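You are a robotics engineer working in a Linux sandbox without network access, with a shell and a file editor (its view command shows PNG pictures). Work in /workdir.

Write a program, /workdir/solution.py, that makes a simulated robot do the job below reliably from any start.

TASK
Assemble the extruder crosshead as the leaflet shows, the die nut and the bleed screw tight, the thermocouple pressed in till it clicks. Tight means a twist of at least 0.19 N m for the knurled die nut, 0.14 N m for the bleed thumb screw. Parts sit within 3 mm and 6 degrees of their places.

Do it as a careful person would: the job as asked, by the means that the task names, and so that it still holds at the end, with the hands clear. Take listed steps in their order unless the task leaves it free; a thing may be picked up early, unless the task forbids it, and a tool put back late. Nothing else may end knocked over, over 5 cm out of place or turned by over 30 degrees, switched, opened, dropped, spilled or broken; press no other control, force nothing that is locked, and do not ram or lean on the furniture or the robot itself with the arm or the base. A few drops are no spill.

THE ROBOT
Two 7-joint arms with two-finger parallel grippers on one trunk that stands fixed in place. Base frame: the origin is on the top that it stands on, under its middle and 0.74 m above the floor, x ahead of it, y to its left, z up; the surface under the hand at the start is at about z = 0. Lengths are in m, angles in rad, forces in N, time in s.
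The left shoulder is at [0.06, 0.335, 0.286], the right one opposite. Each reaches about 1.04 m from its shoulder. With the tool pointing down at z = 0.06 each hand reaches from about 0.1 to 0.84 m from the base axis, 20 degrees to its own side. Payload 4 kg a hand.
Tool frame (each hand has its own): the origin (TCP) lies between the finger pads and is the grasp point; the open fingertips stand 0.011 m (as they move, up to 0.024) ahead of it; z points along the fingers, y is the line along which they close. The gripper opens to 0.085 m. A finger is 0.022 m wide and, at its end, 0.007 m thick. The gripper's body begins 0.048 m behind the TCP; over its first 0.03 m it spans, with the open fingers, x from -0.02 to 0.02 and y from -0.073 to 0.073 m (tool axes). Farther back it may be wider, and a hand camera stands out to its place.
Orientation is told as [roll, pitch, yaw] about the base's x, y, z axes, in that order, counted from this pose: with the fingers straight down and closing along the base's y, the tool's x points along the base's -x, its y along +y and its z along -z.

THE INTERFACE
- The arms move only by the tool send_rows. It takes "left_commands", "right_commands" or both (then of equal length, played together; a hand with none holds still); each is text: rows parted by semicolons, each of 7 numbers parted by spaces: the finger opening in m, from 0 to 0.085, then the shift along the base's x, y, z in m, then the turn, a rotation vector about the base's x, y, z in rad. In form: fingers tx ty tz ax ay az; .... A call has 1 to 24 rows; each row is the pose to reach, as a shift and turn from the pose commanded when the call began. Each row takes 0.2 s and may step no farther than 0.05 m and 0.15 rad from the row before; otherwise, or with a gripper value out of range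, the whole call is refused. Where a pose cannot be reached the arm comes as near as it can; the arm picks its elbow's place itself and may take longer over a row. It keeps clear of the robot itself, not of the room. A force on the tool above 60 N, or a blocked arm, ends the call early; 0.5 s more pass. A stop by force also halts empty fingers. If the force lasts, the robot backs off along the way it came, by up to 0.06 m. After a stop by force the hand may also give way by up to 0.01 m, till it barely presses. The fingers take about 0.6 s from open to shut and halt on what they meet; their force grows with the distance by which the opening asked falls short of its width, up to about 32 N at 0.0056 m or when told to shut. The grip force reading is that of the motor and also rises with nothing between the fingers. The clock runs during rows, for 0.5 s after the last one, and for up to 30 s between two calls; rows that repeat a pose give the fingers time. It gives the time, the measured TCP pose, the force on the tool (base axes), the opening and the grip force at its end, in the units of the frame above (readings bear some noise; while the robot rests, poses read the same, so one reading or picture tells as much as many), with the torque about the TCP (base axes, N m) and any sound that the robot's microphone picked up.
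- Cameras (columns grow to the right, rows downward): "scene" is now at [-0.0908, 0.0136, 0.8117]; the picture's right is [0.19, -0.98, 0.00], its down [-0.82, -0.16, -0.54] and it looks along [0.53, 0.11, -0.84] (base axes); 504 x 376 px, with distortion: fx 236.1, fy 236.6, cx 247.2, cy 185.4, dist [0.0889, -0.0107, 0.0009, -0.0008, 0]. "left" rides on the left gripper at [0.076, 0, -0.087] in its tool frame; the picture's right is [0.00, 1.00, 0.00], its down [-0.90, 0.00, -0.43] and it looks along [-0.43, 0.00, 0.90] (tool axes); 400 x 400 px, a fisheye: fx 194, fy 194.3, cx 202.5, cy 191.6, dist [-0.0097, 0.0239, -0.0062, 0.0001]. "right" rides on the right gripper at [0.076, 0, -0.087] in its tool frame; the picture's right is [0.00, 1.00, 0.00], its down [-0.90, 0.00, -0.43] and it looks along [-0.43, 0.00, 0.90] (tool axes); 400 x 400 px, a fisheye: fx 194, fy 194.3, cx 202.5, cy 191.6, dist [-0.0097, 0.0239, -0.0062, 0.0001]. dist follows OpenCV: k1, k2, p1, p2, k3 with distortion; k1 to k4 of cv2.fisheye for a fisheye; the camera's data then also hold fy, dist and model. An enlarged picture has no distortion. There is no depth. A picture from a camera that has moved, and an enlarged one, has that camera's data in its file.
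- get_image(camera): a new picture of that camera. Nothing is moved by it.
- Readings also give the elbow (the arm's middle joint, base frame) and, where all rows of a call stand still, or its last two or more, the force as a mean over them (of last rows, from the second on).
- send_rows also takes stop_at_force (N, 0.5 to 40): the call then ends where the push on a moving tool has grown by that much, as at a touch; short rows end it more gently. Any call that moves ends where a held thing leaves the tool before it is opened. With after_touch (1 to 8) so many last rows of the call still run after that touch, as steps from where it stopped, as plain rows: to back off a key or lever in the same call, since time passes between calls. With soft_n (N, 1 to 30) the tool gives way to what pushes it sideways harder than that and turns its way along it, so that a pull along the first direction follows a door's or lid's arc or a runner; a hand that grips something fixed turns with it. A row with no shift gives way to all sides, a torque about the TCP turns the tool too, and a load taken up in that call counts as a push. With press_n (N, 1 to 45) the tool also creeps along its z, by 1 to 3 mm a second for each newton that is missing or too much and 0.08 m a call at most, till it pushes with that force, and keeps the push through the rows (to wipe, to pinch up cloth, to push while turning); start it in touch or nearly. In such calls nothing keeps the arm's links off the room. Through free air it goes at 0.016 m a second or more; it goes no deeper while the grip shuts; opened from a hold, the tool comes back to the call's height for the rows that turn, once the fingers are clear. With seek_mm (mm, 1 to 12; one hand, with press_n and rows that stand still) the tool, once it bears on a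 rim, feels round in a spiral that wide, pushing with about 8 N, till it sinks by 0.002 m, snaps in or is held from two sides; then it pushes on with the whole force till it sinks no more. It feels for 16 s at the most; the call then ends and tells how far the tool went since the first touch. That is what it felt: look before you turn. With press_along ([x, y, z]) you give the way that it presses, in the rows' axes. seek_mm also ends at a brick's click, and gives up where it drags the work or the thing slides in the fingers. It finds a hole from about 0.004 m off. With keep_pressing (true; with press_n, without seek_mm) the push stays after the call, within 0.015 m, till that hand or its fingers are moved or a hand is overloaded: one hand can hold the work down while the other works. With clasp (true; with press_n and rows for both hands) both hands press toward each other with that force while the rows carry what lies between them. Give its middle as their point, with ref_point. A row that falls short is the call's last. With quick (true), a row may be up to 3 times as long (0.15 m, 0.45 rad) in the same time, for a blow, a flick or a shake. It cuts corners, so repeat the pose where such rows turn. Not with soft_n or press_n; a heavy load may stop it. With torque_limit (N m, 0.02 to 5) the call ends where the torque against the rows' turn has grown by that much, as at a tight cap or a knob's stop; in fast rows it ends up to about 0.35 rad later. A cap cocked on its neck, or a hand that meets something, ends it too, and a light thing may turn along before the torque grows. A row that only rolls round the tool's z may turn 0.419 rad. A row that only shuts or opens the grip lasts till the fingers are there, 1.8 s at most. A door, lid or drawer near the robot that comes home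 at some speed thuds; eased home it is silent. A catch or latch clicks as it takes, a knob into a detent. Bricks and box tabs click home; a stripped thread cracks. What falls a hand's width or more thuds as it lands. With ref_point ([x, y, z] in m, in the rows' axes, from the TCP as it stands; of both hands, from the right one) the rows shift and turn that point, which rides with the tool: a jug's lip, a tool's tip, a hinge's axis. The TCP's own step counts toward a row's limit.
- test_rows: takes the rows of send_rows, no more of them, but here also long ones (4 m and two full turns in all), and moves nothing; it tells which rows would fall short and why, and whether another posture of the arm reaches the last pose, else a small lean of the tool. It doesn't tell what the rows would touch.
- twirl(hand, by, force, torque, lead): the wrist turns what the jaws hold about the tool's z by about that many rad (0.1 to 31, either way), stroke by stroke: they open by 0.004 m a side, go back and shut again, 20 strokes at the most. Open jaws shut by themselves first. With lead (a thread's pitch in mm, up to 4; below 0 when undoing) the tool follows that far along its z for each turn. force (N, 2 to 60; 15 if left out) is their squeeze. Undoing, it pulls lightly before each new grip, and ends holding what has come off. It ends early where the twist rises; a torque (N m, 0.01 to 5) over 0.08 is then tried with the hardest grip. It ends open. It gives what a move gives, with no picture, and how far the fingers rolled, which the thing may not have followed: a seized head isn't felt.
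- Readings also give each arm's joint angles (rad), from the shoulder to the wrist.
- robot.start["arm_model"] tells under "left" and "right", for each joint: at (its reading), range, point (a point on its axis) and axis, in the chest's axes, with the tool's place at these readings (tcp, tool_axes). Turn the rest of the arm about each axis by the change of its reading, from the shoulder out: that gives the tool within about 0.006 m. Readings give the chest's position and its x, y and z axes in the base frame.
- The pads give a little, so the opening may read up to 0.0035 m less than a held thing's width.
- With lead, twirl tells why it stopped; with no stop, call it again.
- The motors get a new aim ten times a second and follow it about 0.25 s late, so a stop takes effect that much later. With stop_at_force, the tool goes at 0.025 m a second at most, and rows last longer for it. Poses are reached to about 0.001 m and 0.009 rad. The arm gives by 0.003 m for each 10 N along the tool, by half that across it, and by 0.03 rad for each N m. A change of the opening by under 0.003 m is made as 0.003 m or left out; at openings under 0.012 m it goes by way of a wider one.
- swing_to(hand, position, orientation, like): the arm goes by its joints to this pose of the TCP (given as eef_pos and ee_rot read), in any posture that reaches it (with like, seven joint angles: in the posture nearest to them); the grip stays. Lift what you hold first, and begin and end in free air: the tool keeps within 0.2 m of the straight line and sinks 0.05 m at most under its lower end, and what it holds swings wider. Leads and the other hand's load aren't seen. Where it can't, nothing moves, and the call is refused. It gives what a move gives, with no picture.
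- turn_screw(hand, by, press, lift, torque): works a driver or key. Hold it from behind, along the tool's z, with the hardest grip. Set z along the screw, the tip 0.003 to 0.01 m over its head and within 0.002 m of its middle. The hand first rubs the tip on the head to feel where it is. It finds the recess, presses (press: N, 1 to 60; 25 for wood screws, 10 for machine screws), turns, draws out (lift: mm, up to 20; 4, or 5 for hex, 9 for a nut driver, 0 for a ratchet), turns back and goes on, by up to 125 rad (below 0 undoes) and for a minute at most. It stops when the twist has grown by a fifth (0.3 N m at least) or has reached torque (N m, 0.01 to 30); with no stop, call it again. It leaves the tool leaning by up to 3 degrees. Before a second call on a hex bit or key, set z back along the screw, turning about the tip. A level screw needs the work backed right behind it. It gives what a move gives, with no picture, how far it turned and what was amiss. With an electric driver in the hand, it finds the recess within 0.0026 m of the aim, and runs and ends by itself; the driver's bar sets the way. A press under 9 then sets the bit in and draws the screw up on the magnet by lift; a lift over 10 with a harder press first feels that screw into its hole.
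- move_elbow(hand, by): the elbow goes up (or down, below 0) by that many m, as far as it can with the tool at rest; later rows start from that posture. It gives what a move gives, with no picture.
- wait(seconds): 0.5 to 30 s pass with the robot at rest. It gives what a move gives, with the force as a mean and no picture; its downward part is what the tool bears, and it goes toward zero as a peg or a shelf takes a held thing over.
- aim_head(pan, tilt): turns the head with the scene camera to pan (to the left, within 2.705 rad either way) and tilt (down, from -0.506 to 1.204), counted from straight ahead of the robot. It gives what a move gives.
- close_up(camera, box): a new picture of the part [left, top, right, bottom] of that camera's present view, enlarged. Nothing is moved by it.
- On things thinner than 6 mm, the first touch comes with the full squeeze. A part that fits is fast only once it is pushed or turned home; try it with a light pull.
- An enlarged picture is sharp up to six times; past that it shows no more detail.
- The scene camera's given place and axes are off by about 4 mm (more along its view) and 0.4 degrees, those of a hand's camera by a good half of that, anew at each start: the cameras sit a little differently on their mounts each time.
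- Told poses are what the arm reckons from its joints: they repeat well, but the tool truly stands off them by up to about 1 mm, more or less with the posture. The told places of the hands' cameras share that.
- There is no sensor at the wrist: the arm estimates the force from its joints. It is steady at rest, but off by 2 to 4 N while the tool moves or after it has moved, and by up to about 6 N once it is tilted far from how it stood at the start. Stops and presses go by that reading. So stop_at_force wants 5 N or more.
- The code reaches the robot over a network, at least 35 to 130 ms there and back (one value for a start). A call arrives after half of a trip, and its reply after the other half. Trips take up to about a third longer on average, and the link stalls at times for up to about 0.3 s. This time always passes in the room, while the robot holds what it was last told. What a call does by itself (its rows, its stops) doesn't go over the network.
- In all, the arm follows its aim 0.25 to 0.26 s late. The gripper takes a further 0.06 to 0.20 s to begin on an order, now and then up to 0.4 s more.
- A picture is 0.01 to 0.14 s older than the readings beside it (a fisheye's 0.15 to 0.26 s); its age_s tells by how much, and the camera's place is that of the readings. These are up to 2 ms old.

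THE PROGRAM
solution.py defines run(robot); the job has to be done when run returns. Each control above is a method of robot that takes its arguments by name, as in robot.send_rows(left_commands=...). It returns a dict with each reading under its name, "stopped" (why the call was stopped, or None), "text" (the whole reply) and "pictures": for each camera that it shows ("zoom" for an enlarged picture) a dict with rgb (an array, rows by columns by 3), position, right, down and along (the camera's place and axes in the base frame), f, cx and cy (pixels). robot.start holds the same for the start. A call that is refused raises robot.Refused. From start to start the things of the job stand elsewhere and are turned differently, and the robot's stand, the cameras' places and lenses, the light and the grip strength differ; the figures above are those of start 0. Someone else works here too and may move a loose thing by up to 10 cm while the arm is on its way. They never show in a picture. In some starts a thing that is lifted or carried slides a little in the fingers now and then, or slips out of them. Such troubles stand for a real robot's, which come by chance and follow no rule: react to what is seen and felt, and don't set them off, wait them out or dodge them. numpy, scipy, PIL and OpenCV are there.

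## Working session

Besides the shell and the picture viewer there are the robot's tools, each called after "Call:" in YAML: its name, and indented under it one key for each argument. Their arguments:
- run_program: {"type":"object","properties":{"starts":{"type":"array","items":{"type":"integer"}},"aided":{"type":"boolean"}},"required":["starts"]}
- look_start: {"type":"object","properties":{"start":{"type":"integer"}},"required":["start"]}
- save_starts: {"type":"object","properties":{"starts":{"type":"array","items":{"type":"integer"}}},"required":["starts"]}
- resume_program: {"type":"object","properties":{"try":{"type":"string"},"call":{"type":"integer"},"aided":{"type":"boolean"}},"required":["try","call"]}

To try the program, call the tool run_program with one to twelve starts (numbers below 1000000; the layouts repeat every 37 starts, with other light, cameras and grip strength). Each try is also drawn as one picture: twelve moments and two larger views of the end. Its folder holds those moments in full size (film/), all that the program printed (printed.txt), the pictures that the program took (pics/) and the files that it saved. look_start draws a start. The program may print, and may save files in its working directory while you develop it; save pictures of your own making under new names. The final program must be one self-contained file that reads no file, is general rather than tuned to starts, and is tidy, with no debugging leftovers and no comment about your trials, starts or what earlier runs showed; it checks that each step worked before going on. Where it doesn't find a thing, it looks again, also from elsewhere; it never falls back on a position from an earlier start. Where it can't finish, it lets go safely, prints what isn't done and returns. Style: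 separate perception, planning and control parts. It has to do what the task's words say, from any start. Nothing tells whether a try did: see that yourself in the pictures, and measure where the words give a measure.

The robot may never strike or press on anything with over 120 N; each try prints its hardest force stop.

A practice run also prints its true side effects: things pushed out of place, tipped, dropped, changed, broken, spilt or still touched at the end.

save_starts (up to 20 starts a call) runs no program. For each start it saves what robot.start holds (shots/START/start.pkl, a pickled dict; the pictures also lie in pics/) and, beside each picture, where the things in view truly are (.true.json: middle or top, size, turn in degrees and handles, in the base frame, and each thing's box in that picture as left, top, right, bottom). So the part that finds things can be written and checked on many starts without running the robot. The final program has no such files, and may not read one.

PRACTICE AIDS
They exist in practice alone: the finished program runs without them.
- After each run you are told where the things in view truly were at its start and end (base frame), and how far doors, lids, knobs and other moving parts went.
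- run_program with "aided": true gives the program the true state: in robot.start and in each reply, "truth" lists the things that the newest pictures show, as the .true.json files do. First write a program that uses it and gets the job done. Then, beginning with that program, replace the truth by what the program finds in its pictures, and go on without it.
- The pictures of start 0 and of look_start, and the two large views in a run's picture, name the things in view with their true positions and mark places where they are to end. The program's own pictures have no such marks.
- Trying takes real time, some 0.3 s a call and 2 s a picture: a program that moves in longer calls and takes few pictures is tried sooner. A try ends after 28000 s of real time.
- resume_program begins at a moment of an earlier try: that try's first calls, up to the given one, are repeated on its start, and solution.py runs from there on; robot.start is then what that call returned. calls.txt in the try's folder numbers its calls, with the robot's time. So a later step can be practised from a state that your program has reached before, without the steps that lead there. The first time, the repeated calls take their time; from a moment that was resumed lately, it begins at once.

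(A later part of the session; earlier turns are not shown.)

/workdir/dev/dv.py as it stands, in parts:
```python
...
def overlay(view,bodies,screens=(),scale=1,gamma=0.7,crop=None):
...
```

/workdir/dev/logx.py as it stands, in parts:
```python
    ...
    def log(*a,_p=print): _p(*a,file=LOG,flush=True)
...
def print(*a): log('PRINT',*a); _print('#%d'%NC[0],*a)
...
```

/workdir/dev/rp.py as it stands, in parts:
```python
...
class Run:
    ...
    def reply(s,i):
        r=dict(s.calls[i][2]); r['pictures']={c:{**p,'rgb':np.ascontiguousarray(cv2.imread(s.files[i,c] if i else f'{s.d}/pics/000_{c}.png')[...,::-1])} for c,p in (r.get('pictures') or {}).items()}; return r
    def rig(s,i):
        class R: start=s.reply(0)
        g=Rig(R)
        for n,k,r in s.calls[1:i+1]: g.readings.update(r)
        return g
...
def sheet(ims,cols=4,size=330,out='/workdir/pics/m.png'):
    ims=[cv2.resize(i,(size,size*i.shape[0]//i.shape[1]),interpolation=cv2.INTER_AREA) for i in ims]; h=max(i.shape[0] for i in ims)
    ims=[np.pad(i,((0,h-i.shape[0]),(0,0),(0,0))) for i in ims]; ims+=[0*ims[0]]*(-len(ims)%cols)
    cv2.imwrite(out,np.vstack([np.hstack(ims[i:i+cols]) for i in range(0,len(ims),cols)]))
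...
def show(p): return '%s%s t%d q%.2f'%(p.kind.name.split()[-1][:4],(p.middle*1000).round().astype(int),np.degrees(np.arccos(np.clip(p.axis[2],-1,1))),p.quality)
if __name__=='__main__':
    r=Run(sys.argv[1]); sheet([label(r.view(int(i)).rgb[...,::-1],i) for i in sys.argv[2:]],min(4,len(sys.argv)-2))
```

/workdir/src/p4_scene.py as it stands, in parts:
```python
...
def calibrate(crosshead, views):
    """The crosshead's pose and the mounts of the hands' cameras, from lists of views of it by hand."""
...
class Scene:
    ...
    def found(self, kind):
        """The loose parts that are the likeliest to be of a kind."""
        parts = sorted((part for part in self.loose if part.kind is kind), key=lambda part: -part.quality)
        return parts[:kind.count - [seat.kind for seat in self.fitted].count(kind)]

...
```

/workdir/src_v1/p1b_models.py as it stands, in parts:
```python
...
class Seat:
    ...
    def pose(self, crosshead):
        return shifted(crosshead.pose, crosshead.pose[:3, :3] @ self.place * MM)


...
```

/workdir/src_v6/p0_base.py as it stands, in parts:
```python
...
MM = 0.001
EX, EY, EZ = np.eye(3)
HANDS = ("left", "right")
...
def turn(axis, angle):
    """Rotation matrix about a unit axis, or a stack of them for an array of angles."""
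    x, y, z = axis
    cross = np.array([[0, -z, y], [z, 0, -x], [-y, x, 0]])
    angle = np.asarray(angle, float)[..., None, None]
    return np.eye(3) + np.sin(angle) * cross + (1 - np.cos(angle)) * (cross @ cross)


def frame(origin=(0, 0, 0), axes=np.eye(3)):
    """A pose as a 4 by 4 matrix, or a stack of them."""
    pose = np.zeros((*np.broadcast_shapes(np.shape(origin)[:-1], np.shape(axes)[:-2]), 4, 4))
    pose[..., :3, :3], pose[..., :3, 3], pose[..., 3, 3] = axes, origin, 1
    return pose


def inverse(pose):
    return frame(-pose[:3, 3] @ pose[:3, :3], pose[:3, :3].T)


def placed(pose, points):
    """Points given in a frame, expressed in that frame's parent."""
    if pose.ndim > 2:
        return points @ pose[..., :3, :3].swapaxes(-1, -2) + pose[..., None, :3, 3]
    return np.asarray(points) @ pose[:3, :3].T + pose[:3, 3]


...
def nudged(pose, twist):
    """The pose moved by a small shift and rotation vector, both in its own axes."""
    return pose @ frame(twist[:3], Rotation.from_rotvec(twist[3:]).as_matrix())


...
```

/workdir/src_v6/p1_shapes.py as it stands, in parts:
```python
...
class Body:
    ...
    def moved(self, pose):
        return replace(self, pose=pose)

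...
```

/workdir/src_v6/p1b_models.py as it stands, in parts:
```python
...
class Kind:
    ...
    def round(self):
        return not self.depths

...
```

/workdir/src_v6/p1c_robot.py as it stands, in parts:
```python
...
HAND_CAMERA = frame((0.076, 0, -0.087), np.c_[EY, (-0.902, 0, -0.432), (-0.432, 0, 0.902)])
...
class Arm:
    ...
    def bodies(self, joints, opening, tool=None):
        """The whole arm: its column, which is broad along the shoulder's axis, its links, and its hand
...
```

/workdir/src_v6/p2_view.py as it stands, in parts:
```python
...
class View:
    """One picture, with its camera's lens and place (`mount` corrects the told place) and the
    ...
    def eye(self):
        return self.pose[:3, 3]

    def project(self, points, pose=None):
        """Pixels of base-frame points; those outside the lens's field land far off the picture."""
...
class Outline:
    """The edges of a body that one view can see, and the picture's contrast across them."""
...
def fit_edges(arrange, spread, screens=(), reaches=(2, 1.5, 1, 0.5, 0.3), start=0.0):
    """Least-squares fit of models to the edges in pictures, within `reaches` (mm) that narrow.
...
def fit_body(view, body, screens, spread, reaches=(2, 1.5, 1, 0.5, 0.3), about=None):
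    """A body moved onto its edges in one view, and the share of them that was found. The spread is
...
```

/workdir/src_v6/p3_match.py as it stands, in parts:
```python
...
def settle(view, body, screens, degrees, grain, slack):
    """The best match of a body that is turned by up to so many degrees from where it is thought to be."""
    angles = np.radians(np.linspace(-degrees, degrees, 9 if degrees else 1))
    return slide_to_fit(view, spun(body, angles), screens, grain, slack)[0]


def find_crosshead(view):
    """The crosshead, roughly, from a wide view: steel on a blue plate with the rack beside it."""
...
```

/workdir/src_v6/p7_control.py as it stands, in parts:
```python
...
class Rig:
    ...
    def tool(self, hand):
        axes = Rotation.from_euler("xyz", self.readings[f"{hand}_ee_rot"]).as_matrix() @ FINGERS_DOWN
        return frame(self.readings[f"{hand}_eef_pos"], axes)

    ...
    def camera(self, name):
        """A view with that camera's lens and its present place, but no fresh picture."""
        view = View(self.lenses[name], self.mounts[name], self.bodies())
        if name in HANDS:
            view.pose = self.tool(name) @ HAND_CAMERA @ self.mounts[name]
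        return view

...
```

```bash
cd /workdir; cat src/p2_view.py; sed -n 1,30p runs/015_start86/log.txt | cut -c1-170
```

```text
# ======================================================================================
# Perception: pictures and edge fitting
# ======================================================================================

def tint(rgb):
    """Brightness, redness and blueness, as logarithms, so that a change of light only shifts them."""
    r, g, b = np.moveaxis(np.log(rgb + 10), -1, 0)
    return np.stack([(r + g + b) / 3, r - g, b - g], -1)


class View:
    """One picture, with its camera's lens and place (`mount` corrects the told place) and the
    robot's bodies as they stood."""

    def __init__(self, picture, mount=np.eye(4), robot=()):
        self.rgb, self.robot = np.asarray(picture["rgb"]), robot
        self.told = frame(picture["position"], np.c_[picture["right"], picture["down"], picture["along"]])
        self.told[:3, :3] = Rotation.from_matrix(self.told[:3, :3]).as_matrix()
        self.focal = np.array([picture["f"], picture.get("fy", picture["f"])])
        self.centre = np.array([picture["cx"], picture["cy"]])
        self.model, self.dist = picture.get("model"), picture.get("dist")
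        self.size = np.array(self.rgb.shape[1::-1])
        self.smooth = cv2.GaussianBlur(self.rgb.astype(np.float32), (0, 0), 0.8)
        self.pose = self.told @ mount

    @cached_property
    def mat(self):
        """The tint of the green bench mat in this picture, which stands for its light."""
        tints = tint(self.smooth[::4, ::4]).reshape(-1, 3)
        green = tints[(tints[:, 1] < -0.04) & (tints[:, 2] < -0.06) & (tints[:, 1:].sum(1) < -0.17)]
        return np.median(green, axis=0) if len(green) > 100 else np.array([4.6, -0.15, -0.19])

    @property
    def eye(self):
        return self.pose[:3, 3]

    def project(self, points, pose=None):
        """Pixels of base-frame points; those outside the lens's field land far off the picture."""
        seen = local(self.pose if pose is None else pose, points)
        aside = np.maximum(np.hypot(seen[..., 0], seen[..., 1]), 1e-12)
        angle = np.arctan2(aside, seen[..., 2])
        if self.model == "fisheye":
            out = angle * np.polyval([*self.dist[::-1], 1], angle ** 2)
        else:
            out = np.tan(np.minimum(angle, 1.3))
            if self.model == "radial":
                out = out * (1 + self.dist[0] * out ** 2 + self.dist[1] * out ** 4)
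        out = np.where(angle < (1.08 if self.model else 1.3), out, 10)
        return seen[..., :2] * (out / aside)[..., None] * self.focal + self.centre

    def shows(self, pixels, border=2):
        return ((pixels >= border) & (pixels <= self.size - 1 - border)).all(-1)

    def pixel_size(self, point):
        return np.linalg.norm(point - self.eye) / self.focal[0]

    def rays(self, step):
        """A grid of sight lines over an enlarged picture, so many pixels apart."""
        pixels = np.stack(np.meshgrid(*(np.arange(2, size - 2, step) for size in self.size)), -1)
        return unit(np.dstack([(pixels - self.centre) / self.focal, np.ones(pixels.shape[:2])]) @ self.pose[:3, :3].T)


def sample(image, pixels):
    """Values of an image at a two-dimensional array of pixel places."""
    return cv2.remap(image, pixels.astype(np.float32), None, cv2.INTER_LINEAR, borderMode=cv2.BORDER_REPLICATE)


class Outline:
    """The edges of a body that one view can see, and the picture's contrast across them."""

    def __init__(self, view, body, screens, reach):
        grain = view.pixel_size(body.pose[:3, 3])
        points, directions = body.shape.edges(local(body.pose, view.eye), max(4 * grain, 0.8 * MM))
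        self.reach = max(2.5, reach / grain)
        world = placed(body.pose, points)
        keep = np.flatnonzero(view.shows(view.project(world), 4))
        for screen in (body, *view.robot, *screens):
            keep = keep[~screen.hides(world[keep], view.eye)]
        self.view, self.body, self.points, self.grain = view, body, points[keep], grain
        self.pixels = view.project(world[keep])
        along = unit(view.project(placed(body.pose, self.points + 1e-4 * directions[keep])) - self.pixels)
        self.normals = along[:, ::-1] * (1, -1)
        self.steps = np.arange(-np.ceil(self.reach) - 2, np.ceil(self.reach) + 2.1, 0.5)
        self.contrast = np.zeros((len(keep), len(self.steps)))
        if len(keep):
            across = self.pixels[:, None] + self.steps[:, None] * self.normals[:, None]
            colours = np.sqrt(sum(sample(view.smooth, across + k * along[:, None]) for k in (-1.5, 0, 1.5)) / 3 + 8)
            self.contrast[:, 1:-1] = np.linalg.norm(colours[:, 2:] - colours[:, :-2], axis=2)

    def matches(self):
        """For each point, the offset in pixels to the likeliest edge, and a weight for it."""
        before, here, after = self.contrast[:, :-2], self.contrast[:, 1:-1], self.contrast[:, 2:]
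        steps, rows = self.steps[1:-1], np.arange(len(here))
        peak = (here >= before) & (here > after) & (np.abs(steps) <= self.reach)
        strength = peak * here ** 2 / (here ** 2 + 0.35 ** 2)
        best = (strength * np.exp(-(steps / self.reach) ** 2)).argmax(1)
        a, b, c = before[rows, best], here[rows, best], after[rows, best]
        return steps[best] + 0.25 * (c - a) / np.maximum(2 * b - a - c, 1e-6), strength[rows, best]

    def agreement(self, poses, blur):
        """For each of many nearby poses of the body, how well its edges lie on those of the picture."""
        if not len(self.points):
            return np.zeros(len(poses))
        colours = np.sqrt(self.view.smooth + 8)
        gx, gy = (cv2.Sobel(colours, cv2.CV_32F, dx, 1 - dx) / 8 for dx in (1, 0))
        slopes = np.dstack([dot(gx, gx), 2 * dot(gx, gy), dot(gy, gy)])
        slopes = cv2.GaussianBlur(slopes / (slopes[..., :1] + slopes[..., 2:] + 0.3 ** 2), (0, 0), blur / self.grain)
        few = slice(None, None, len(self.points) // 300 + 1)
        nx, ny = self.normals[few].T
        found = sample(slopes, self.view.project(placed(poses, self.points[few])))
        return dot(found, np.c_[nx * nx, nx * ny, ny * ny]).mean(1)

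    def found(self):
        """Whether each point lies on an edge of the picture."""
        offsets, weights = self.matches()
        return (np.abs(offsets) < max(1.3, 0.3 * MM / self.grain)) & (weights > 0.2)


def evidence(view, body, screens):
    """How strongly a view's edges speak for a body: the more of them are found and the fewer missed."""
    found = Outline(view, body, screens, 0).found()
    return found.sum() ** 2 / max(len(found), 12)


def fit_edges(arrange, spread, screens=(), reaches=(2, 1.5, 1, 0.5, 0.3), start=0.0):
    """Least-squares fit of models to the edges in pictures, within `reaches` (mm) that narrow.

    `arrange(x)` gives a list of (view, camera pose, body) for the unknowns x, which are expected
    within `spread` of zero. Returns x and the share of the edges that were found."""
    spread = np.asarray(spread, float)
    x = np.zeros(len(spread)) + start

    def outlines(reach):
        for view, pose, _ in arrange(x):
            view.pose = pose
        return [Outline(view, body, screens, reach) for view, _, body in arrange(x)]

    def across(lines, x):
        return np.concatenate([((view.project(placed(body.pose, line.points), pose) - line.pixels)
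                                * line.normals).sum(1) for line, (view, pose, body) in zip(lines, arrange(x))])

    for reach in reaches:
        lines = outlines(reach * MM)
        offsets, weights = map(np.concatenate, zip(*(line.matches() for line in lines)))
        scale = np.concatenate([np.full(len(line.points), max(0.5, line.reach / 4)) for line in lines])
        slopes = np.stack([across(lines, x + 0.01 * step) for step in np.diag(spread)], 1) / 0.01
        change = np.zeros(len(x))
        for _ in range(6):
            trust = 0.1 * weights / (scale ** 2 + (offsets - slopes @ change) ** 2) / (
                1 + ((offsets - slopes @ change) / (3 * scale)) ** 2)
            weighed = slopes.T * trust
            change = np.linalg.solve(weighed @ slopes + np.eye(len(x)), weighed @ offsets - x / spread)
        x = x + change * spread
    found = np.concatenate([line.found() for line in outlines(0)])
    return x, found.sum() / max(len(found), 12)


def fit_body(view, body, screens, spread, reaches=(2, 1.5, 1, 0.5, 0.3), about=None):
    """A body moved onto its edges in one view, and the share of them that was found. The spread is
    that of its shift along and turn about the axes of `about`: by default upright at its middle."""
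    about = frame(body.middle) if about is None else about

    def arrange(x):
        return [(view, view.pose, body.moved(nudged(about, x) @ inverse(about) @ body.pose))]

    x, support = fit_edges(arrange, spread, screens, reaches)
    return arrange(x)[0][2], support
  #1 4.9 swing_to l  [309.3 538.1 609.6] w85.3 F [ 2.4 -0.1 -2.4] q [ 0.07 -0.    0.04  0.    0.03 -0.   -0.02]
  #2 8.6 swing_to r  [ 312.6 -729.1  614.8] w85.3 F [ 2.4  1.5 -1.5] q [ 0.02 -0.01 -0.01 -0.02  0.03  0.01 -0.01]
  #3 aim_head {'pan': -0.46529186164511643, 'tilt': 1.2}
  #4 wait {'seconds': 0.5}
  #5 get_image {'camera': 'scene'}
  #6 14.9 swing_to l  [489.7 174.6 419.9] w85.3 F [0.4 0.9 0.5] q [-0.03 -0.   -0.04  0.    0.01 -0.   -0.01]
  #7 17.9 swing_to l  [ 163.9 -147.6  189.8] w85.3 F [ 1.2 -0.1 -0.3] q [-0.03  0.   -0.06  0.    0.03 -0.01 -0.03]
  #8 19.3 send_rows l  [ 164.4 -147.5  190.2] w85.3 F [ 1.3 -0.1 -0.2] q [ 1.15  0.69 -0.06  1.31 -0.23  1.39  2.35]
  #9 close_up {'camera': 'left', 'box': [98, 87, 307, 296]}
  #10 25.1 swing_to l  [ 150.5 -124.5  190.2] w85.3 F [-0.2 -1.9  0.4] q [ 0.02 -0.    0.02 -0.    0.    0.   -0.01]
  #11 26.5 send_rows l  [ 150.8 -123.6  189.1] w85.3 F [-0.4 -1.6  0.7] q [ 1.26  0.31  0.    1.99 -0.33  0.55  0.74]
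  #12 close_up {'camera': 'left', 'box': [98, 87, 307, 296]}
  #13 33.5 swing_to l  [ 181.9 -141.4  186.7] w85.3 F [-0.2 -0.6 -1.3] q [ 0.01 -0.    0.02  0.   -0.01 -0.    0.01]
  #14 34.9 send_rows l  [ 182.7 -141.8  186.8] w85.3 F [-0.4 -0.6 -0.7] q [ 1.34  0.53  0.02  1.55  0.    1.07 -1.32]
  #15 close_up {'camera': 'left', 'box': [99, 88, 307, 297]}
  #16 38.4 swing_to l  [498.6 190.8 421. ] w85.3 F [ 0.8 -0.2 -1.4] q [ 0.01 -0.    0.02 -0.   -0.01  0.    0.01]
  #17 41.8 swing_to l  [308.9 538.6 609.8] w85.3 F [ 3.  -0.1 -1.7] q [ 0.01 -0.    0.    0.01  0.   -0.    0.  ]
  #18 44.5 swing_to r  [ 442.3 -295.5  449.5] w85.3 F [ 1.7  0.8 -1.5] q [ 0.01 -0.   -0.    0.    0.01 -0.   -0.01]
  #19 47.2 swing_to r  [ 165.  -141.5  189.7] w85.3 F [ 1.2  0.2 -1.5] q [-0.01 -0.   -0.01  0.    0.   -0.   -0.  ]
  #20 48.7 send_rows r  [ 165.5 -141.3  190. ] w85.3 F [ 1.2 -0.4 -1.6] q [ 0.7   0.15 -0.01  2.2  -0.26  1.08  2.59]
  #21 close_up {'camera': 'right', 'box': [98, 87, 307, 296]}
  #22 53.1 swing_to r  [ 144.5 -124.4  189.7] w85.3 F [ 2.2  1.9 -0.5] q [ 0.    0.01 -0.01 -0.    0.01  0.01 -0.01]
  #23 54.6 send_rows r  [ 144.4 -124.4  189.7] w85.3 F [ 2.2  2.  -0.6] q [ 0.42  0.63 -1.39  2.08  0.58  1.4   2.76]
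  #24 close_up {'camera': 'right', 'box': [98, 88, 307, 297]}
  #25 61.5 swing_to r  [ 153.4 -107.7  186.6] w85.3 F [-0.4  0.6 -0.9] q [-0. -0. -0. -0. -0.  0.  0.]
  #26 62.9 send_rows r  [ 153.9 -106.9  187.6] w85.3 F [ 0.  -0.1 -1.4] q [-0.65 -0.25 -1.53  2.27 -0.33  0.9   0.71]
  #27 close_up {'camera': 'right', 'box': [98, 88, 306, 296]}
CAL [ 0.1502 -0.1593] -89.65 was [ 0.1471 -0.1601] {'left': (3, array([-0.2,  3. , -3.2]), array([ 0.07, -0.02, -0.21])), 'right': (3, array([0.6, 0.4, 2.2]), array([0.07
  #28 70.4 swing_to r  [ 400.7 -252.3  529.4] w85.3 F [ 0.8  0.7 -1. ] q [-0.02  0.   -0.   -0.   -0.01  0.01  0.01]
  #29 75.0 swing_to r  [ 303.2 -734.6  613.8] w85.3 F [2.3 0.5 0.1] q [ 0.   -0.02 -0.04  0.    0.04 -0.   -0.02]
```

```bash
cd /workdir; sed -n '/^def measure_held/,$p' src/p3_match.py; grep -n "^def measure_held" src/*.py; sed -n '/^def measure_held/,$p' src/p4_scene.py; cat > dev/t71.py <<'E'
"""pinpoint errors against truth, in the tool frame, per run and hand"""
from rp import *
for name in sys.argv[1:]:
    r=Run(name); L=open(r.d+'/log.txt').read().split('\n'); E={h:[] for h in HANDS}; H={h:[] for h in HANDS}
    for k,l in enumerate(L[:-2]):
        m=re.match(r"  #(\d+) close_up \{'camera': '(left|right)",l)
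        if not m: continue
        i,h=int(m[1]),m[2]
        m=re.match(r"    measure \S+ (\w+)\[([^\]]*)\] t(\d+).*sup (\S+)",L[k+1])
        if m and float(m[4])>.5 and m[3]=='0':
            p=np.array(m[2].split(),float); T=[np.array(t['centre'])*1000 for t in r.calls[i][2].get('truth',[]) if 'centre' in t]
            if not T: continue
            t=min(T,key=lambda t:np.linalg.norm(t-p)); e=p-t
            if np.linalg.norm(e)<10: E[h].append(e@r.rig(i).tool(h)[:3,:3])
    print(name,*['%s n%d mean %s sd %s'%(h[0],len(E[h]),np.mean(E[h],0).round(1),np.std(E[h],0).round(1)) for h in HANDS if E[h]])
E
cd dev; export OMP_NUM_THREADS=1 OPENBLAS_NUM_THREADS=1; python3 t71.py $(ls ../runs | grep "^01[45]")
```

```text
src/p4_scene.py:237:def measure_held(view, part, tool, width, screens):
def measure_held(view, part, tool, width, screens):
    """A held part fitted to its edges, and the share of them that was found. It counts as having slid
    between the pads, or a heavy one as having turned there, only if that fits clearly better.
    Edges next to the pads are too dark to use."""
    screens = [*screens, Body(hand_shape(round(width / MM) - 4), tool)]
    slides = np.array(list(product(np.arange(-14, 14, 0.7) * MM, repeat=2))) @ tool[:3, [0, 2]].T

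    def fitted(guess, play, sway):
        spread = (play, 0.7 * MM, play, 0.008, sway, 0.008)
        return fit_body(view, guess, screens, spread, about=frame(guess.middle, tool[:3, :3]))

    def slid(guess, sway):
        agreement = Outline(view, guess, screens, 0).agreement(shifted(guess.pose, slides), 0.6 * MM)
        slide = slides[(agreement - 6 * agreement.max() * np.linalg.norm(slides, axis=1)).argmax()]
        return fitted(guess.moved(shifted(guess.pose, slide)), 3 * MM, sway)

    kept, moved = fitted(part, 0.5 * MM, 0.004), slid(part, 0.004)
    best = moved if moved[1] > kept[1] + 0.1 else kept
    if best[1] > 0.6 or part.kind.weight < 1.5:
        return best
    pads = placed(tool, (tip_reach(width) - 6 * MM) * EZ)
    turns = (turned(part.pose, turn(tool[:3, 1], angle), pads) for angle in np.radians(range(-60, 61, 6)))
    hung = max((slid(part.moved(pose), 0.06) for pose in turns), key=lambda fit: evidence(view, fit[0], screens))
    return hung if hung[1] > 0.67 and evidence(view, hung[0], screens) > 2 * evidence(view, best[0], screens) else best


def measure_crosshead(view, crosshead, screens):
    """The crosshead as it appears from one posture of the arm, whose readings are a little off."""
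    return fit_body(view, crosshead, screens, (MM, MM, 0.7 * MM, 0.002, 0.002, 0.003), (2, 1, 0.5))[0]


def measure_seated(view, part, screens, highest):
    """A part fitted to its edges anywhere between its seat and some height over it."""
    poses = shifted(part.pose, np.arange(0, highest, 0.7 * MM)[:, None] * EZ)
    risen = part.moved(poses[Outline(view, part, screens, 0).agreement(poses, 0.6 * MM).argmax()])
    spread = (0.4 * MM, 0.4 * MM, 2 * MM, 0.015, 0.015, 0.01)
    home, high = (fit_body(view, guess, screens, spread, (1.5, 1, 0.5, 0.3), guess.pose) for guess in (part, risen))
    return high if high[1] > home[1] + 0.05 else home
014_start15 l n9 mean [-0.6  0.1 -0.4] sd [2.  0.7 1.3] r n6 mean [-0.6 -0.1 -0.7] sd [0.6 0.4 2. ]
014_start28 l n1 mean [ 1.  -0.3  0. ] sd [0. 0. 0.] r n4 mean [ 0.2  0.6 -1.3] sd [0.3 0.9 2.1]
014_start33 l n7 mean [-1.8 -0.5 -0.3] sd [0.4 0.9 1.6] r n5 mean [-0.6 -0.3  0.4] sd [0.5 0.3 0.5]
014_start35 l n1 mean [-1.9  1.2 -4.7] sd [0. 0. 0.] r n4 mean [-0.6  0.9  0. ] sd [0.4 0.1 0. ]
014_start36 l n7 mean [-0.6 -1.3 -1.4] sd [0.9 0.7 2.3]
014_start40 l n4 mean [-0.5 -0.4 -0.8] sd [1.8 0.6 1.7] r n8 mean [-0.   0.2  0. ] sd [0.1 0.4 0. ]
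014_start49 l n3 mean [ 0.4  0.2 -0.1] sd [0.6 0.3 0.2] r n3 mean [-0.5 -0.5 -1.5] sd [0.4 0.4 2.5]
014_start50 l n4 mean [ 0.6  0.4 -1.1] sd [0.7 0.3 2.2] r n10 mean [-0.3  0.9  0.3] sd [0.6 0.4 0.5]
014_start51 l n2 mean [ 0.3 -0.4 -2.5] sd [0.2 0.4 2.5] r n3 mean [ 0.2  0.7 -0. ] sd [0.4 0.5 0. ]
014_start58 l n3 mean [-0.4 -0.7 -1.7] sd [0.3 0.5 2.4] r n9 mean [ 0.  -0.1  0.3] sd [0.3 0.4 0.5]
015_start10 l n10 mean [ 0.1  0.3 -0.4] sd [0.7 1.  1.5] r n2 mean [0. 0. 0.] sd [0. 0. 0.]
015_start11 l n9 mean [-0.9  0.8  0.2] sd [0.8 0.5 0.5] r n3 mean [-0.7  0.7 -1.6] sd [0.7 0.3 2.4]
015_start16 l n7 mean [0.1 0.5 0.1] sd [0.5 0.6 0.1] r n5 mean [-0.6  0.3 -0.9] sd [0.5 0.3 2.1]
015_start31 l n5 mean [ 0.5 -0.3 -1.2] sd [0.6 1.  1.9] r n7 mean [-0.7  0.1  0.3] sd [0.9 0.3 0.5]
015_start34 l n8 mean [ 0.4  0.  -0.6] sd [0.6 0.3 1.7] r n4 mean [-0.6 -0.6  0.5] sd [0.4 0.4 0.5]
015_start65 l n5 mean [-0.8 -0.2  0.5] sd [1.6 1.  0.9] r n8 mean [-0.5  0.1 -0.5] sd [0.4 0.5 1.8]
015_start72 l n7 mean [-0.8 -0.  -0.2] sd [0.8 0.4 1.8] r n4 mean [0.5 0.2 0. ] sd [0.5 0.7 0. ]
015_start73 l n8 mean [-0.9  0.3 -0.5] sd [0.5 0.7 1.7] r n5 mean [ 0.   0.2 -0. ] sd [0.5 0.2 0.3]
015_start8 l n9 mean [ 0.4 -1.   0. ] sd [0.5 0.1 0.1] r n6 mean [-0.6 -0.8 -0.5] sd [1.2 0.5 2.1]
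015_start86 l n7 mean [-0.6 -0.4  0. ] sd [0.9 0.8 0.1] r n4 mean [-3.5  2.1 -0.3] sd [2.  2.1 2.9]
015_start88 l n6 mean [-0.9  0.5 -0.8] sd [1.  0.4 1.9] r n5 mean [-0.4  0.2  0.3] sd [1.  0.4 0.4]
015_start9 l n8 mean [ 0.8  0.4 -0.5] sd [0.1 0.3 1.7] r n5 mean [-0.1  0.1  0.2] sd [0.6 0.5 0.3]
```

```bash
cd /workdir; sed -n '/^def settle/,/^$/p' src/p3_match.py; grep -n "def overlay" -A8 dev/dv.py; cat > dev/t72.py <<'E'
"""replay of the calibration"""
from rp import *
def calviews(r):
    L=open(r.d+'/log.txt').read().split('\n'); V=defaultdict(list)
    for l in L:
        if l.startswith('CAL'): break
        m=re.match(r"  #(\d+) close_up \{'camera': '(left|right)",l)
        if m:
            i=int(m[1]); V[m[2]].append(View(r.reply(i)['pictures']['zoom'],np.eye(4),r.rig(i).bodies()))
    return dict(V),find_crosshead(r.rig(0).camera('scene'))
def ms(m): return '%s %s'%((m[:3,3]*1000).round(1),np.degrees(Rotation.from_matrix(m[:3,:3]).as_rotvec()).round(2))
if __name__=='__main__':
  for name in sys.argv[1:]:
    r=Run(name); V,X=calviews(r)
    for h in V:
        for v in V[h]:
            s=settle(v,X,[],4,2.5*MM,.03); print(h,(s.body.pose[:3,3]*1000).round(1),np.degrees(np.arctan2(s.body.pose[1,0],s.body.pose[0,0])).round(2),round(s.quality,2))
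    X,M,sup=calibrate(X,V); print(name,(X.pose[:2,3]*1000).round(1),np.degrees(np.arctan2(X.pose[1,0],X.pose[0,0])).round(2),{h:ms(m) for h,m in M.items()},sup,{h:[Outline(v,X,[],0).found().mean().round(2) for v in V[h]] for h in V})
    ims=[]
    for h in V:
        for v in V[h]:
            im=v.rgb[...,::-1].copy(); o=Outline(v,X,[],0)
            for p,f in zip(o.pixels,o.found()): cv2.circle(im,tuple(p.round().astype(int)),1,(0,255,0) if f else (0,0,255),-1)
            ims.append(im)
    sheet(ims,3,440)
E
cd dev; export OMP_NUM_THREADS=1 OPENBLAS_NUM_THREADS=1; python3 t72.py 015_start86
```

```text
def settle(view, body, screens, degrees, grain, slack):
    """The best match of a body that is turned by up to so many degrees from where it is thought to be."""
    angles = np.radians(np.linspace(-degrees, degrees, 9 if degrees else 1))
    return slide_to_fit(view, spun(body, angles), screens, grain, slack)[0]

17:def overlay(view,bodies,screens=(),scale=1,gamma=0.7,crop=None):
18-    im=(255*(view.rgb[...,::-1]/255.)**gamma).astype(np.uint8); im=cv2.resize(im,None,fx=scale,fy=scale,interpolation=cv2.INTER_CUBIC); allp=[]
19-    for b in bodies:
20-        o=Outline(view,b,screens,0); off,w=o.matches()
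21-        for p,f,k in zip(o.pixels,off,w):
22-            q=(p+0.5)*scale-0.5; allp.append(q); cv2.circle(im,(int(q[0]*16),int(q[1]*16)),12,(0,255,0) if abs(f)<1.3 and k>0.2 else (0,0,255),-1,cv2.LINE_AA,4)
23-    if crop and allp:
24-        a=np.array(allp); lo=np.maximum(a.min(0)-15,0).astype(int); hi=(a.max(0)+15).astype(int); im=im[lo[1]:hi[1],lo[0]:hi[0]]; k=crop/max(im.shape[:2]); im=cv2.resize(im,None,fx=k,fy=k,interpolation=cv2.INTER_AREA)
25-    return im
left [ 147.5 -157.6    0. ] -90.0 2.29
left [ 150.  -160.1    0. ] -90.0 2.18
left [ 152.9 -160.1    0. ] -90.0 1.92
right [ 150.3 -162.6    0. ] -89.0 2.25
right [ 152.8 -157.6    0. ] -89.0 2.26
right [ 147.5 -165.7    0. ] -90.0 2.07
015_start86 [ 150.2 -159.3] -89.65 {'left': '[-0.2  3.  -3.2] [ 0.07 -0.02 -0.21]', 'right': '[0.6 0.4 2.2] [0.07 0.25 0.27]'} 0.8264771877337322 {'left': [np.float64(0.94), np.float64(0.98), np.float64(0.93)], 'right': [np.float64(0.86), np.float64(0.87), np.float64(0.41)]}
```

View /workdir/pics/m.png

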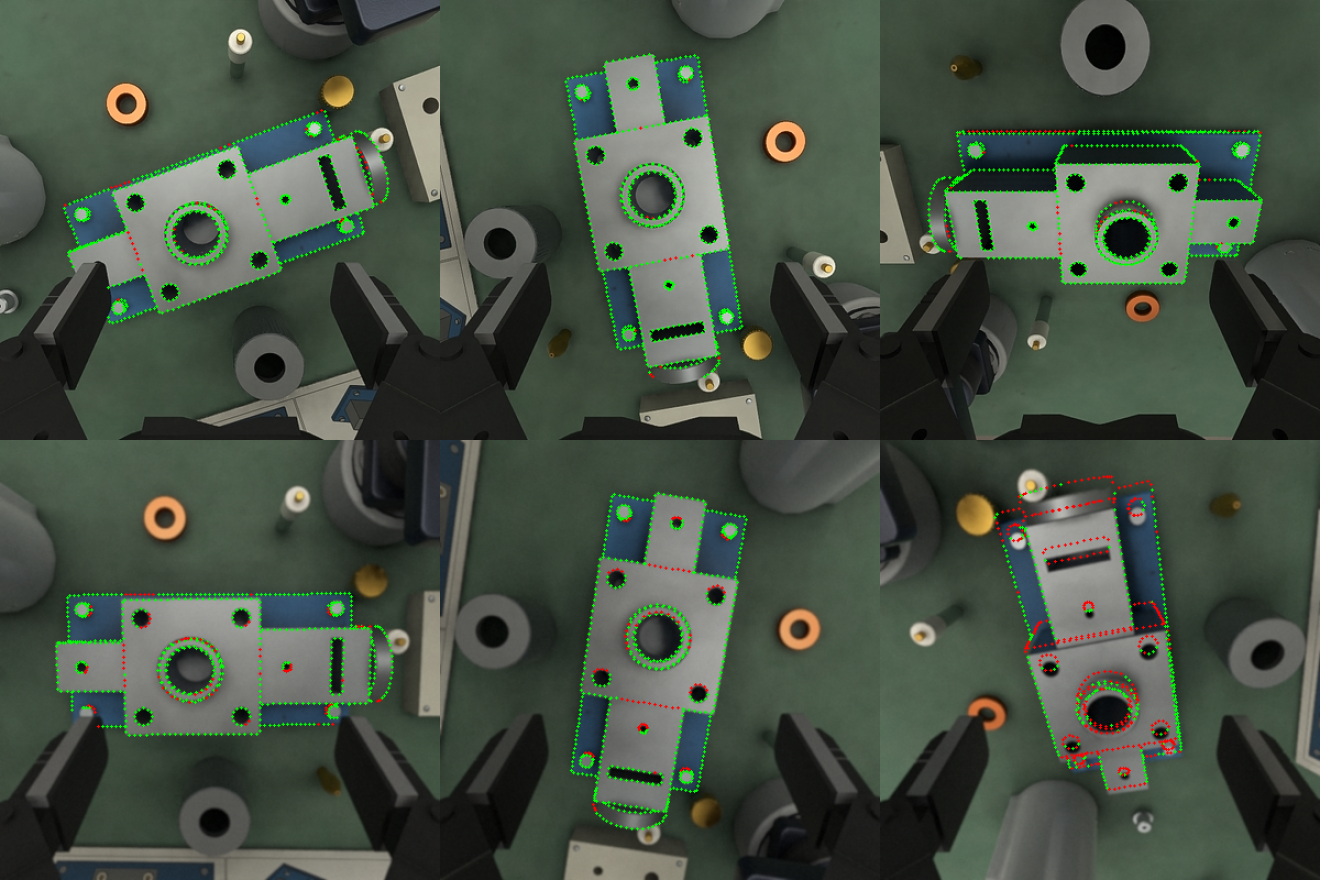

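```bash
cd /workdir/dev; export OMP_NUM_THREADS=1 OPENBLAS_NUM_THREADS=1; cat > t73.py <<'E'
from t72 import *
from scipy.optimize import least_squares
def calibrate2(crosshead, views):
    seen = {}
    for taken in views.values():
        for view in taken:
            rough = settle(view, crosshead, [], 4, 2.5 * MM, 0.03).body
            seen[view],s = fit_body(view, rough, [], [3 * MM] * 3 + [0.005, 0.005, 0.02], (4, 3, 2, 1, 0.5))
            if V_: print('   ',ms(inverse(crosshead.pose)@seen[view].pose),round(s,2))
    pose=crosshead.pose
    def unpack(x):
        mounts = {hand: nudged(np.eye(4), twist) for hand, twist in zip(views, x[3:].reshape(-1, 6))}
        return crosshead.moved(nudged(pose, np.r_[x[:2], 0, 0, 0, x[2]])), mounts
    def arrange(x):
        body, mounts = unpack(x)
        return [(view, view.told @ mounts[hand], body) for hand in views for view in views[hand]]
    spread = np.array([0.02, 0.02, 0.1] + ([2 * MM] * 3 + [0.004] * 3) * len(views))
    pts=np.array(list(product((-.1,.08),(-.04,.04),(0,.06))))
    def res(x):
        return np.r_[np.ravel([view.project(placed(body.pose,pts),cam)-view.project(placed(seen[view].pose,pts),view.told) for view,cam,body in arrange(x*spread)]),x]
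    s=least_squares(res,0*spread,loss='soft_l1')
    if V_: print('res',np.abs(s.fun[:-len(spread)]).reshape(len(seen),-1).mean(1).round(2),{h:ms(m) for h,m in unpack(s.x*spread)[1].items()})
    x, support = fit_edges(arrange, spread, reaches=(2, 1, 0.5),start=s.x*spread)
    return (*unpack(x), support)
V_=os.environ.get('V')
for name in sys.argv[1:]:
    r=Run(name); V,X=calviews(r)
    for f in (calibrate,calibrate2):
        for h in V:
            for v in V[h]: v.pose=v.told
        t=time.time(); Y,M,sup=f(X,V); print(name[4:],'%.0fs'%(time.time()-t),(Y.pose[:2,3]*1000).round(1),np.degrees(np.arctan2(Y.pose[1,0],Y.pose[0,0])).round(2),*[ms(m) for h,m in M.items()],np.array([Outline(v,Y,[],0).found().mean() for h in V for v in V[h]]).round(2))
E
V=1 python3 t73.py 015_start86
```

```text
start86 2s [ 150.2 -159.3] -89.65 [-0.2  3.  -3.2] [ 0.07 -0.02 -0.21] [0.6 0.4 2.2] [0.07 0.25 0.27] [0.94 0.98 0.93 0.86 0.87 0.41]
    [-1.8  0.8 -3.3] [0.05 0.   1.09] 0.93
    [ 1.2  2.2 -3.4] [-0.03  0.06  1.09] 0.98
    [-0.4  4.1 -4. ] [-0.11 -0.03  1.17] 0.93
    [1.3 2.6 2.6] [ 0.09 -0.04  1.75] 0.86
    [-1.1  4.9  2.4] [0.12 0.04 1.65] 0.87
    [3.8 1.6 2.1] [-0.08 -0.22  1.61] 0.78
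res [0.34 0.38 0.37 0.79 0.33 2.72] {'left': '[-0.3  2.5 -3.2] [ 0.01 -0.02 -0.19]', 'right': '[ 1.2 -0.   2.1] [0.15 0.06 0.21]'}
start86 3s [ 150.2 -159.4] -89.65 [-0.2  2.9 -3.2] [ 0.07 -0.03 -0.21] [0.6 0.4 2.2] [0.07 0.25 0.27] [0.94 0.98 0.93 0.86 0.87 0.4 ]
```

```bash
cd /workdir/dev; export OMP_NUM_THREADS=1 OPENBLAS_NUM_THREADS=1; cat > t74.py <<'E'
from t72 import *
r=Run('015_start86'); V,X=calviews(r)
X=X.moved(frame((.15,-.16,0),turn(EZ,-np.pi/2)))
for h in V:
    for v in V[h]:
        rough = settle(v, X, [], 4, 2.5 * MM, 0.03).body
        b,s=fit_body(v, rough, [], [6 * MM] * 3 + [0.04, 0.04, 0.04], (5,4, 3,3, 2,2, 1,1, 0.5))
        cam=X.pose@inverse(b.pose)@v.told
        print(h,ms(inverse(v.told)@cam),round(s,2), 'in world',ms(b.pose@inverse(X.pose)))
for i in (9,12,15,21,24,27): p=r.calls[i][2]['pictures']['zoom']; print(i,{k:v for k,v in p.items()}, ms(inverse(r.rig(i).tool(r.calls[i][1]['camera'])@HAND_CAMERA)@View(r.reply(i)['pictures']['zoom']).told))
E
python3 t74.py
```

```text
left [-0.6  3.3 -3.2] [ 0.12 -0.05  0.09] 0.94 in world [-2.2  1.4 -3.7] [ 0.   -0.12  0.1 ]
left [ 0.1  2.2 -3.3] [ 0.08 -0.12  0.08] 0.98 in world [-1.  -1.6 -2.9] [0.1  0.09 0.09]
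left [ 0.9  3.8 -3.2] [ 0.23 -0.14  0.14] 0.93 in world [ 0.6 -0.3 -3.6] [-0.07  0.23  0.19]
right [-0.2  3.3  2.7] [0.65 0.32 0.73] 0.87 in world [-1.8 -3.3  0. ] [-0.38 -0.65  0.7 ]
right [-0.3 -1.1  2.4] [-0.07  0.47  0.65] 0.87 in world [ 0.5 -0.7  1.1] [ 0.02 -0.53  0.61]
right [ 2.6 -1.5 -0.8] [ 0.61 -0.36  0.54] 0.81 in world [-3.2 -6.1 -0.4] [-0.62  0.01  0.64]
9 {'position': array([ 0.1268, -0.1332,  0.2984]), 'right': array([ 0.3395,  0.9406, -0.0006]), 'down': array([ 0.9372, -0.3382,  0.0859]), 'along': array([ 0.0806, -0.0298, -0.9963]), 'f': 297.1, 'cx': 199.8, 'cy': 200.1, 'age_s': 0.192} [0.7 0.3 0. ] [ 0.04 -0.03 -0.04]
12 {'position': array([ 0.1444, -0.1624,  0.2973]), 'right': array([-0.9849,  0.173 ,  0.0025]), 'down': array([0.1727, 0.9814, 0.084 ]), 'along': array([ 0.0121,  0.0831, -0.9964]), 'f': 297.1, 'cx': 199.8, 'cy': 200.1, 'age_s': 0.189} [-0.1  1.   0.1] [ 0.09 -0.02  0.  ]
15 {'position': array([ 0.2577, -0.1417,  0.2748]), 'right': array([-0.0002, -1.    , -0.0048]), 'down': array([-0.9085, -0.0018,  0.4179]), 'along': array([-0.4179,  0.0046, -0.9085]), 'f': 297.7, 'cx': 198.6, 'cy': 197.6, 'age_s': 0.209} [-0.5 -0.1 -0.1] [ 0.14 -0.01  0.04]
21 {'position': array([ 0.1248, -0.1415,  0.298 ]), 'right': array([-0.0051,  1.    ,  0.0013]), 'down': array([0.9963, 0.0049, 0.0855]), 'along': array([ 0.0855,  0.0017, -0.9963]), 'f': 297.1, 'cx': 199.8, 'cy': 200.1, 'age_s': 0.197} [ 0.2 -0.1  0.1] [ 0.12 -0.03 -0.05]
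24 {'position': array([ 0.1508, -0.1637,  0.2978]), 'right': array([-0.9849, -0.173 , -0.0013]), 'down': array([-0.1726,  0.9815,  0.082 ]), 'along': array([-0.0129,  0.081 , -0.9966]), 'f': 296.5, 'cx': 199.8, 'cy': 197.6, 'age_s': 0.21} [0.5 0.3 0.2] [ 0.09 -0.07 -0.05]
27 {'position': array([ 0.1666, -0.0338,  0.2754]), 'right': array([ 0.9838, -0.179 ,  0.0041]), 'down': array([-0.1644, -0.8944,  0.4161]), 'along': array([-0.0708, -0.41  , -0.9093]), 'f': 299.0, 'cx': 201.1, 'cy': 198.8, 'age_s': 0.193} [-0.3  0.2  0.5] [0.09 0.04 0.06]
```

```bash
cd /workdir/dev; export OMP_NUM_THREADS=1 OPENBLAS_NUM_THREADS=1; cat > t74.py <<'E'
from t72 import *
r=Run('015_start86'); V,X=calviews(r)
X=X.moved(frame((.15,-.16,0),turn(EZ,-np.pi/2))); ims=[]
for h in ['right']:
    for v in V[h]:
        rough = settle(v, X, [], 4, 2.5 * MM, 0.03).body
        b,s=fit_body(v, rough, [], [6 * MM] * 3 + [0.04, 0.04, 0.04], (5,4, 3,3, 2,2, 1,1, 0.5))
        ims.append(overlay(v,[b],scale=3,crop=900))
sheet(ims[::2],2,800)
for h in HANDS: print({k:v for k,v in r.calls[0][2]['pictures'][h].items() if k in('f','fy','cx','cy','dist')})
E
python3 t74.py
```

```text
{'f': 194.0, 'cx': 202.5, 'cy': 191.6, 'fy': 194.3, 'dist': array([-0.0097,  0.0239, -0.0062,  0.0001])}
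{'f': 194.0, 'cx': 202.5, 'cy': 191.6, 'fy': 194.3, 'dist': array([-0.0097,  0.0239, -0.0062,  0.0001])}
```

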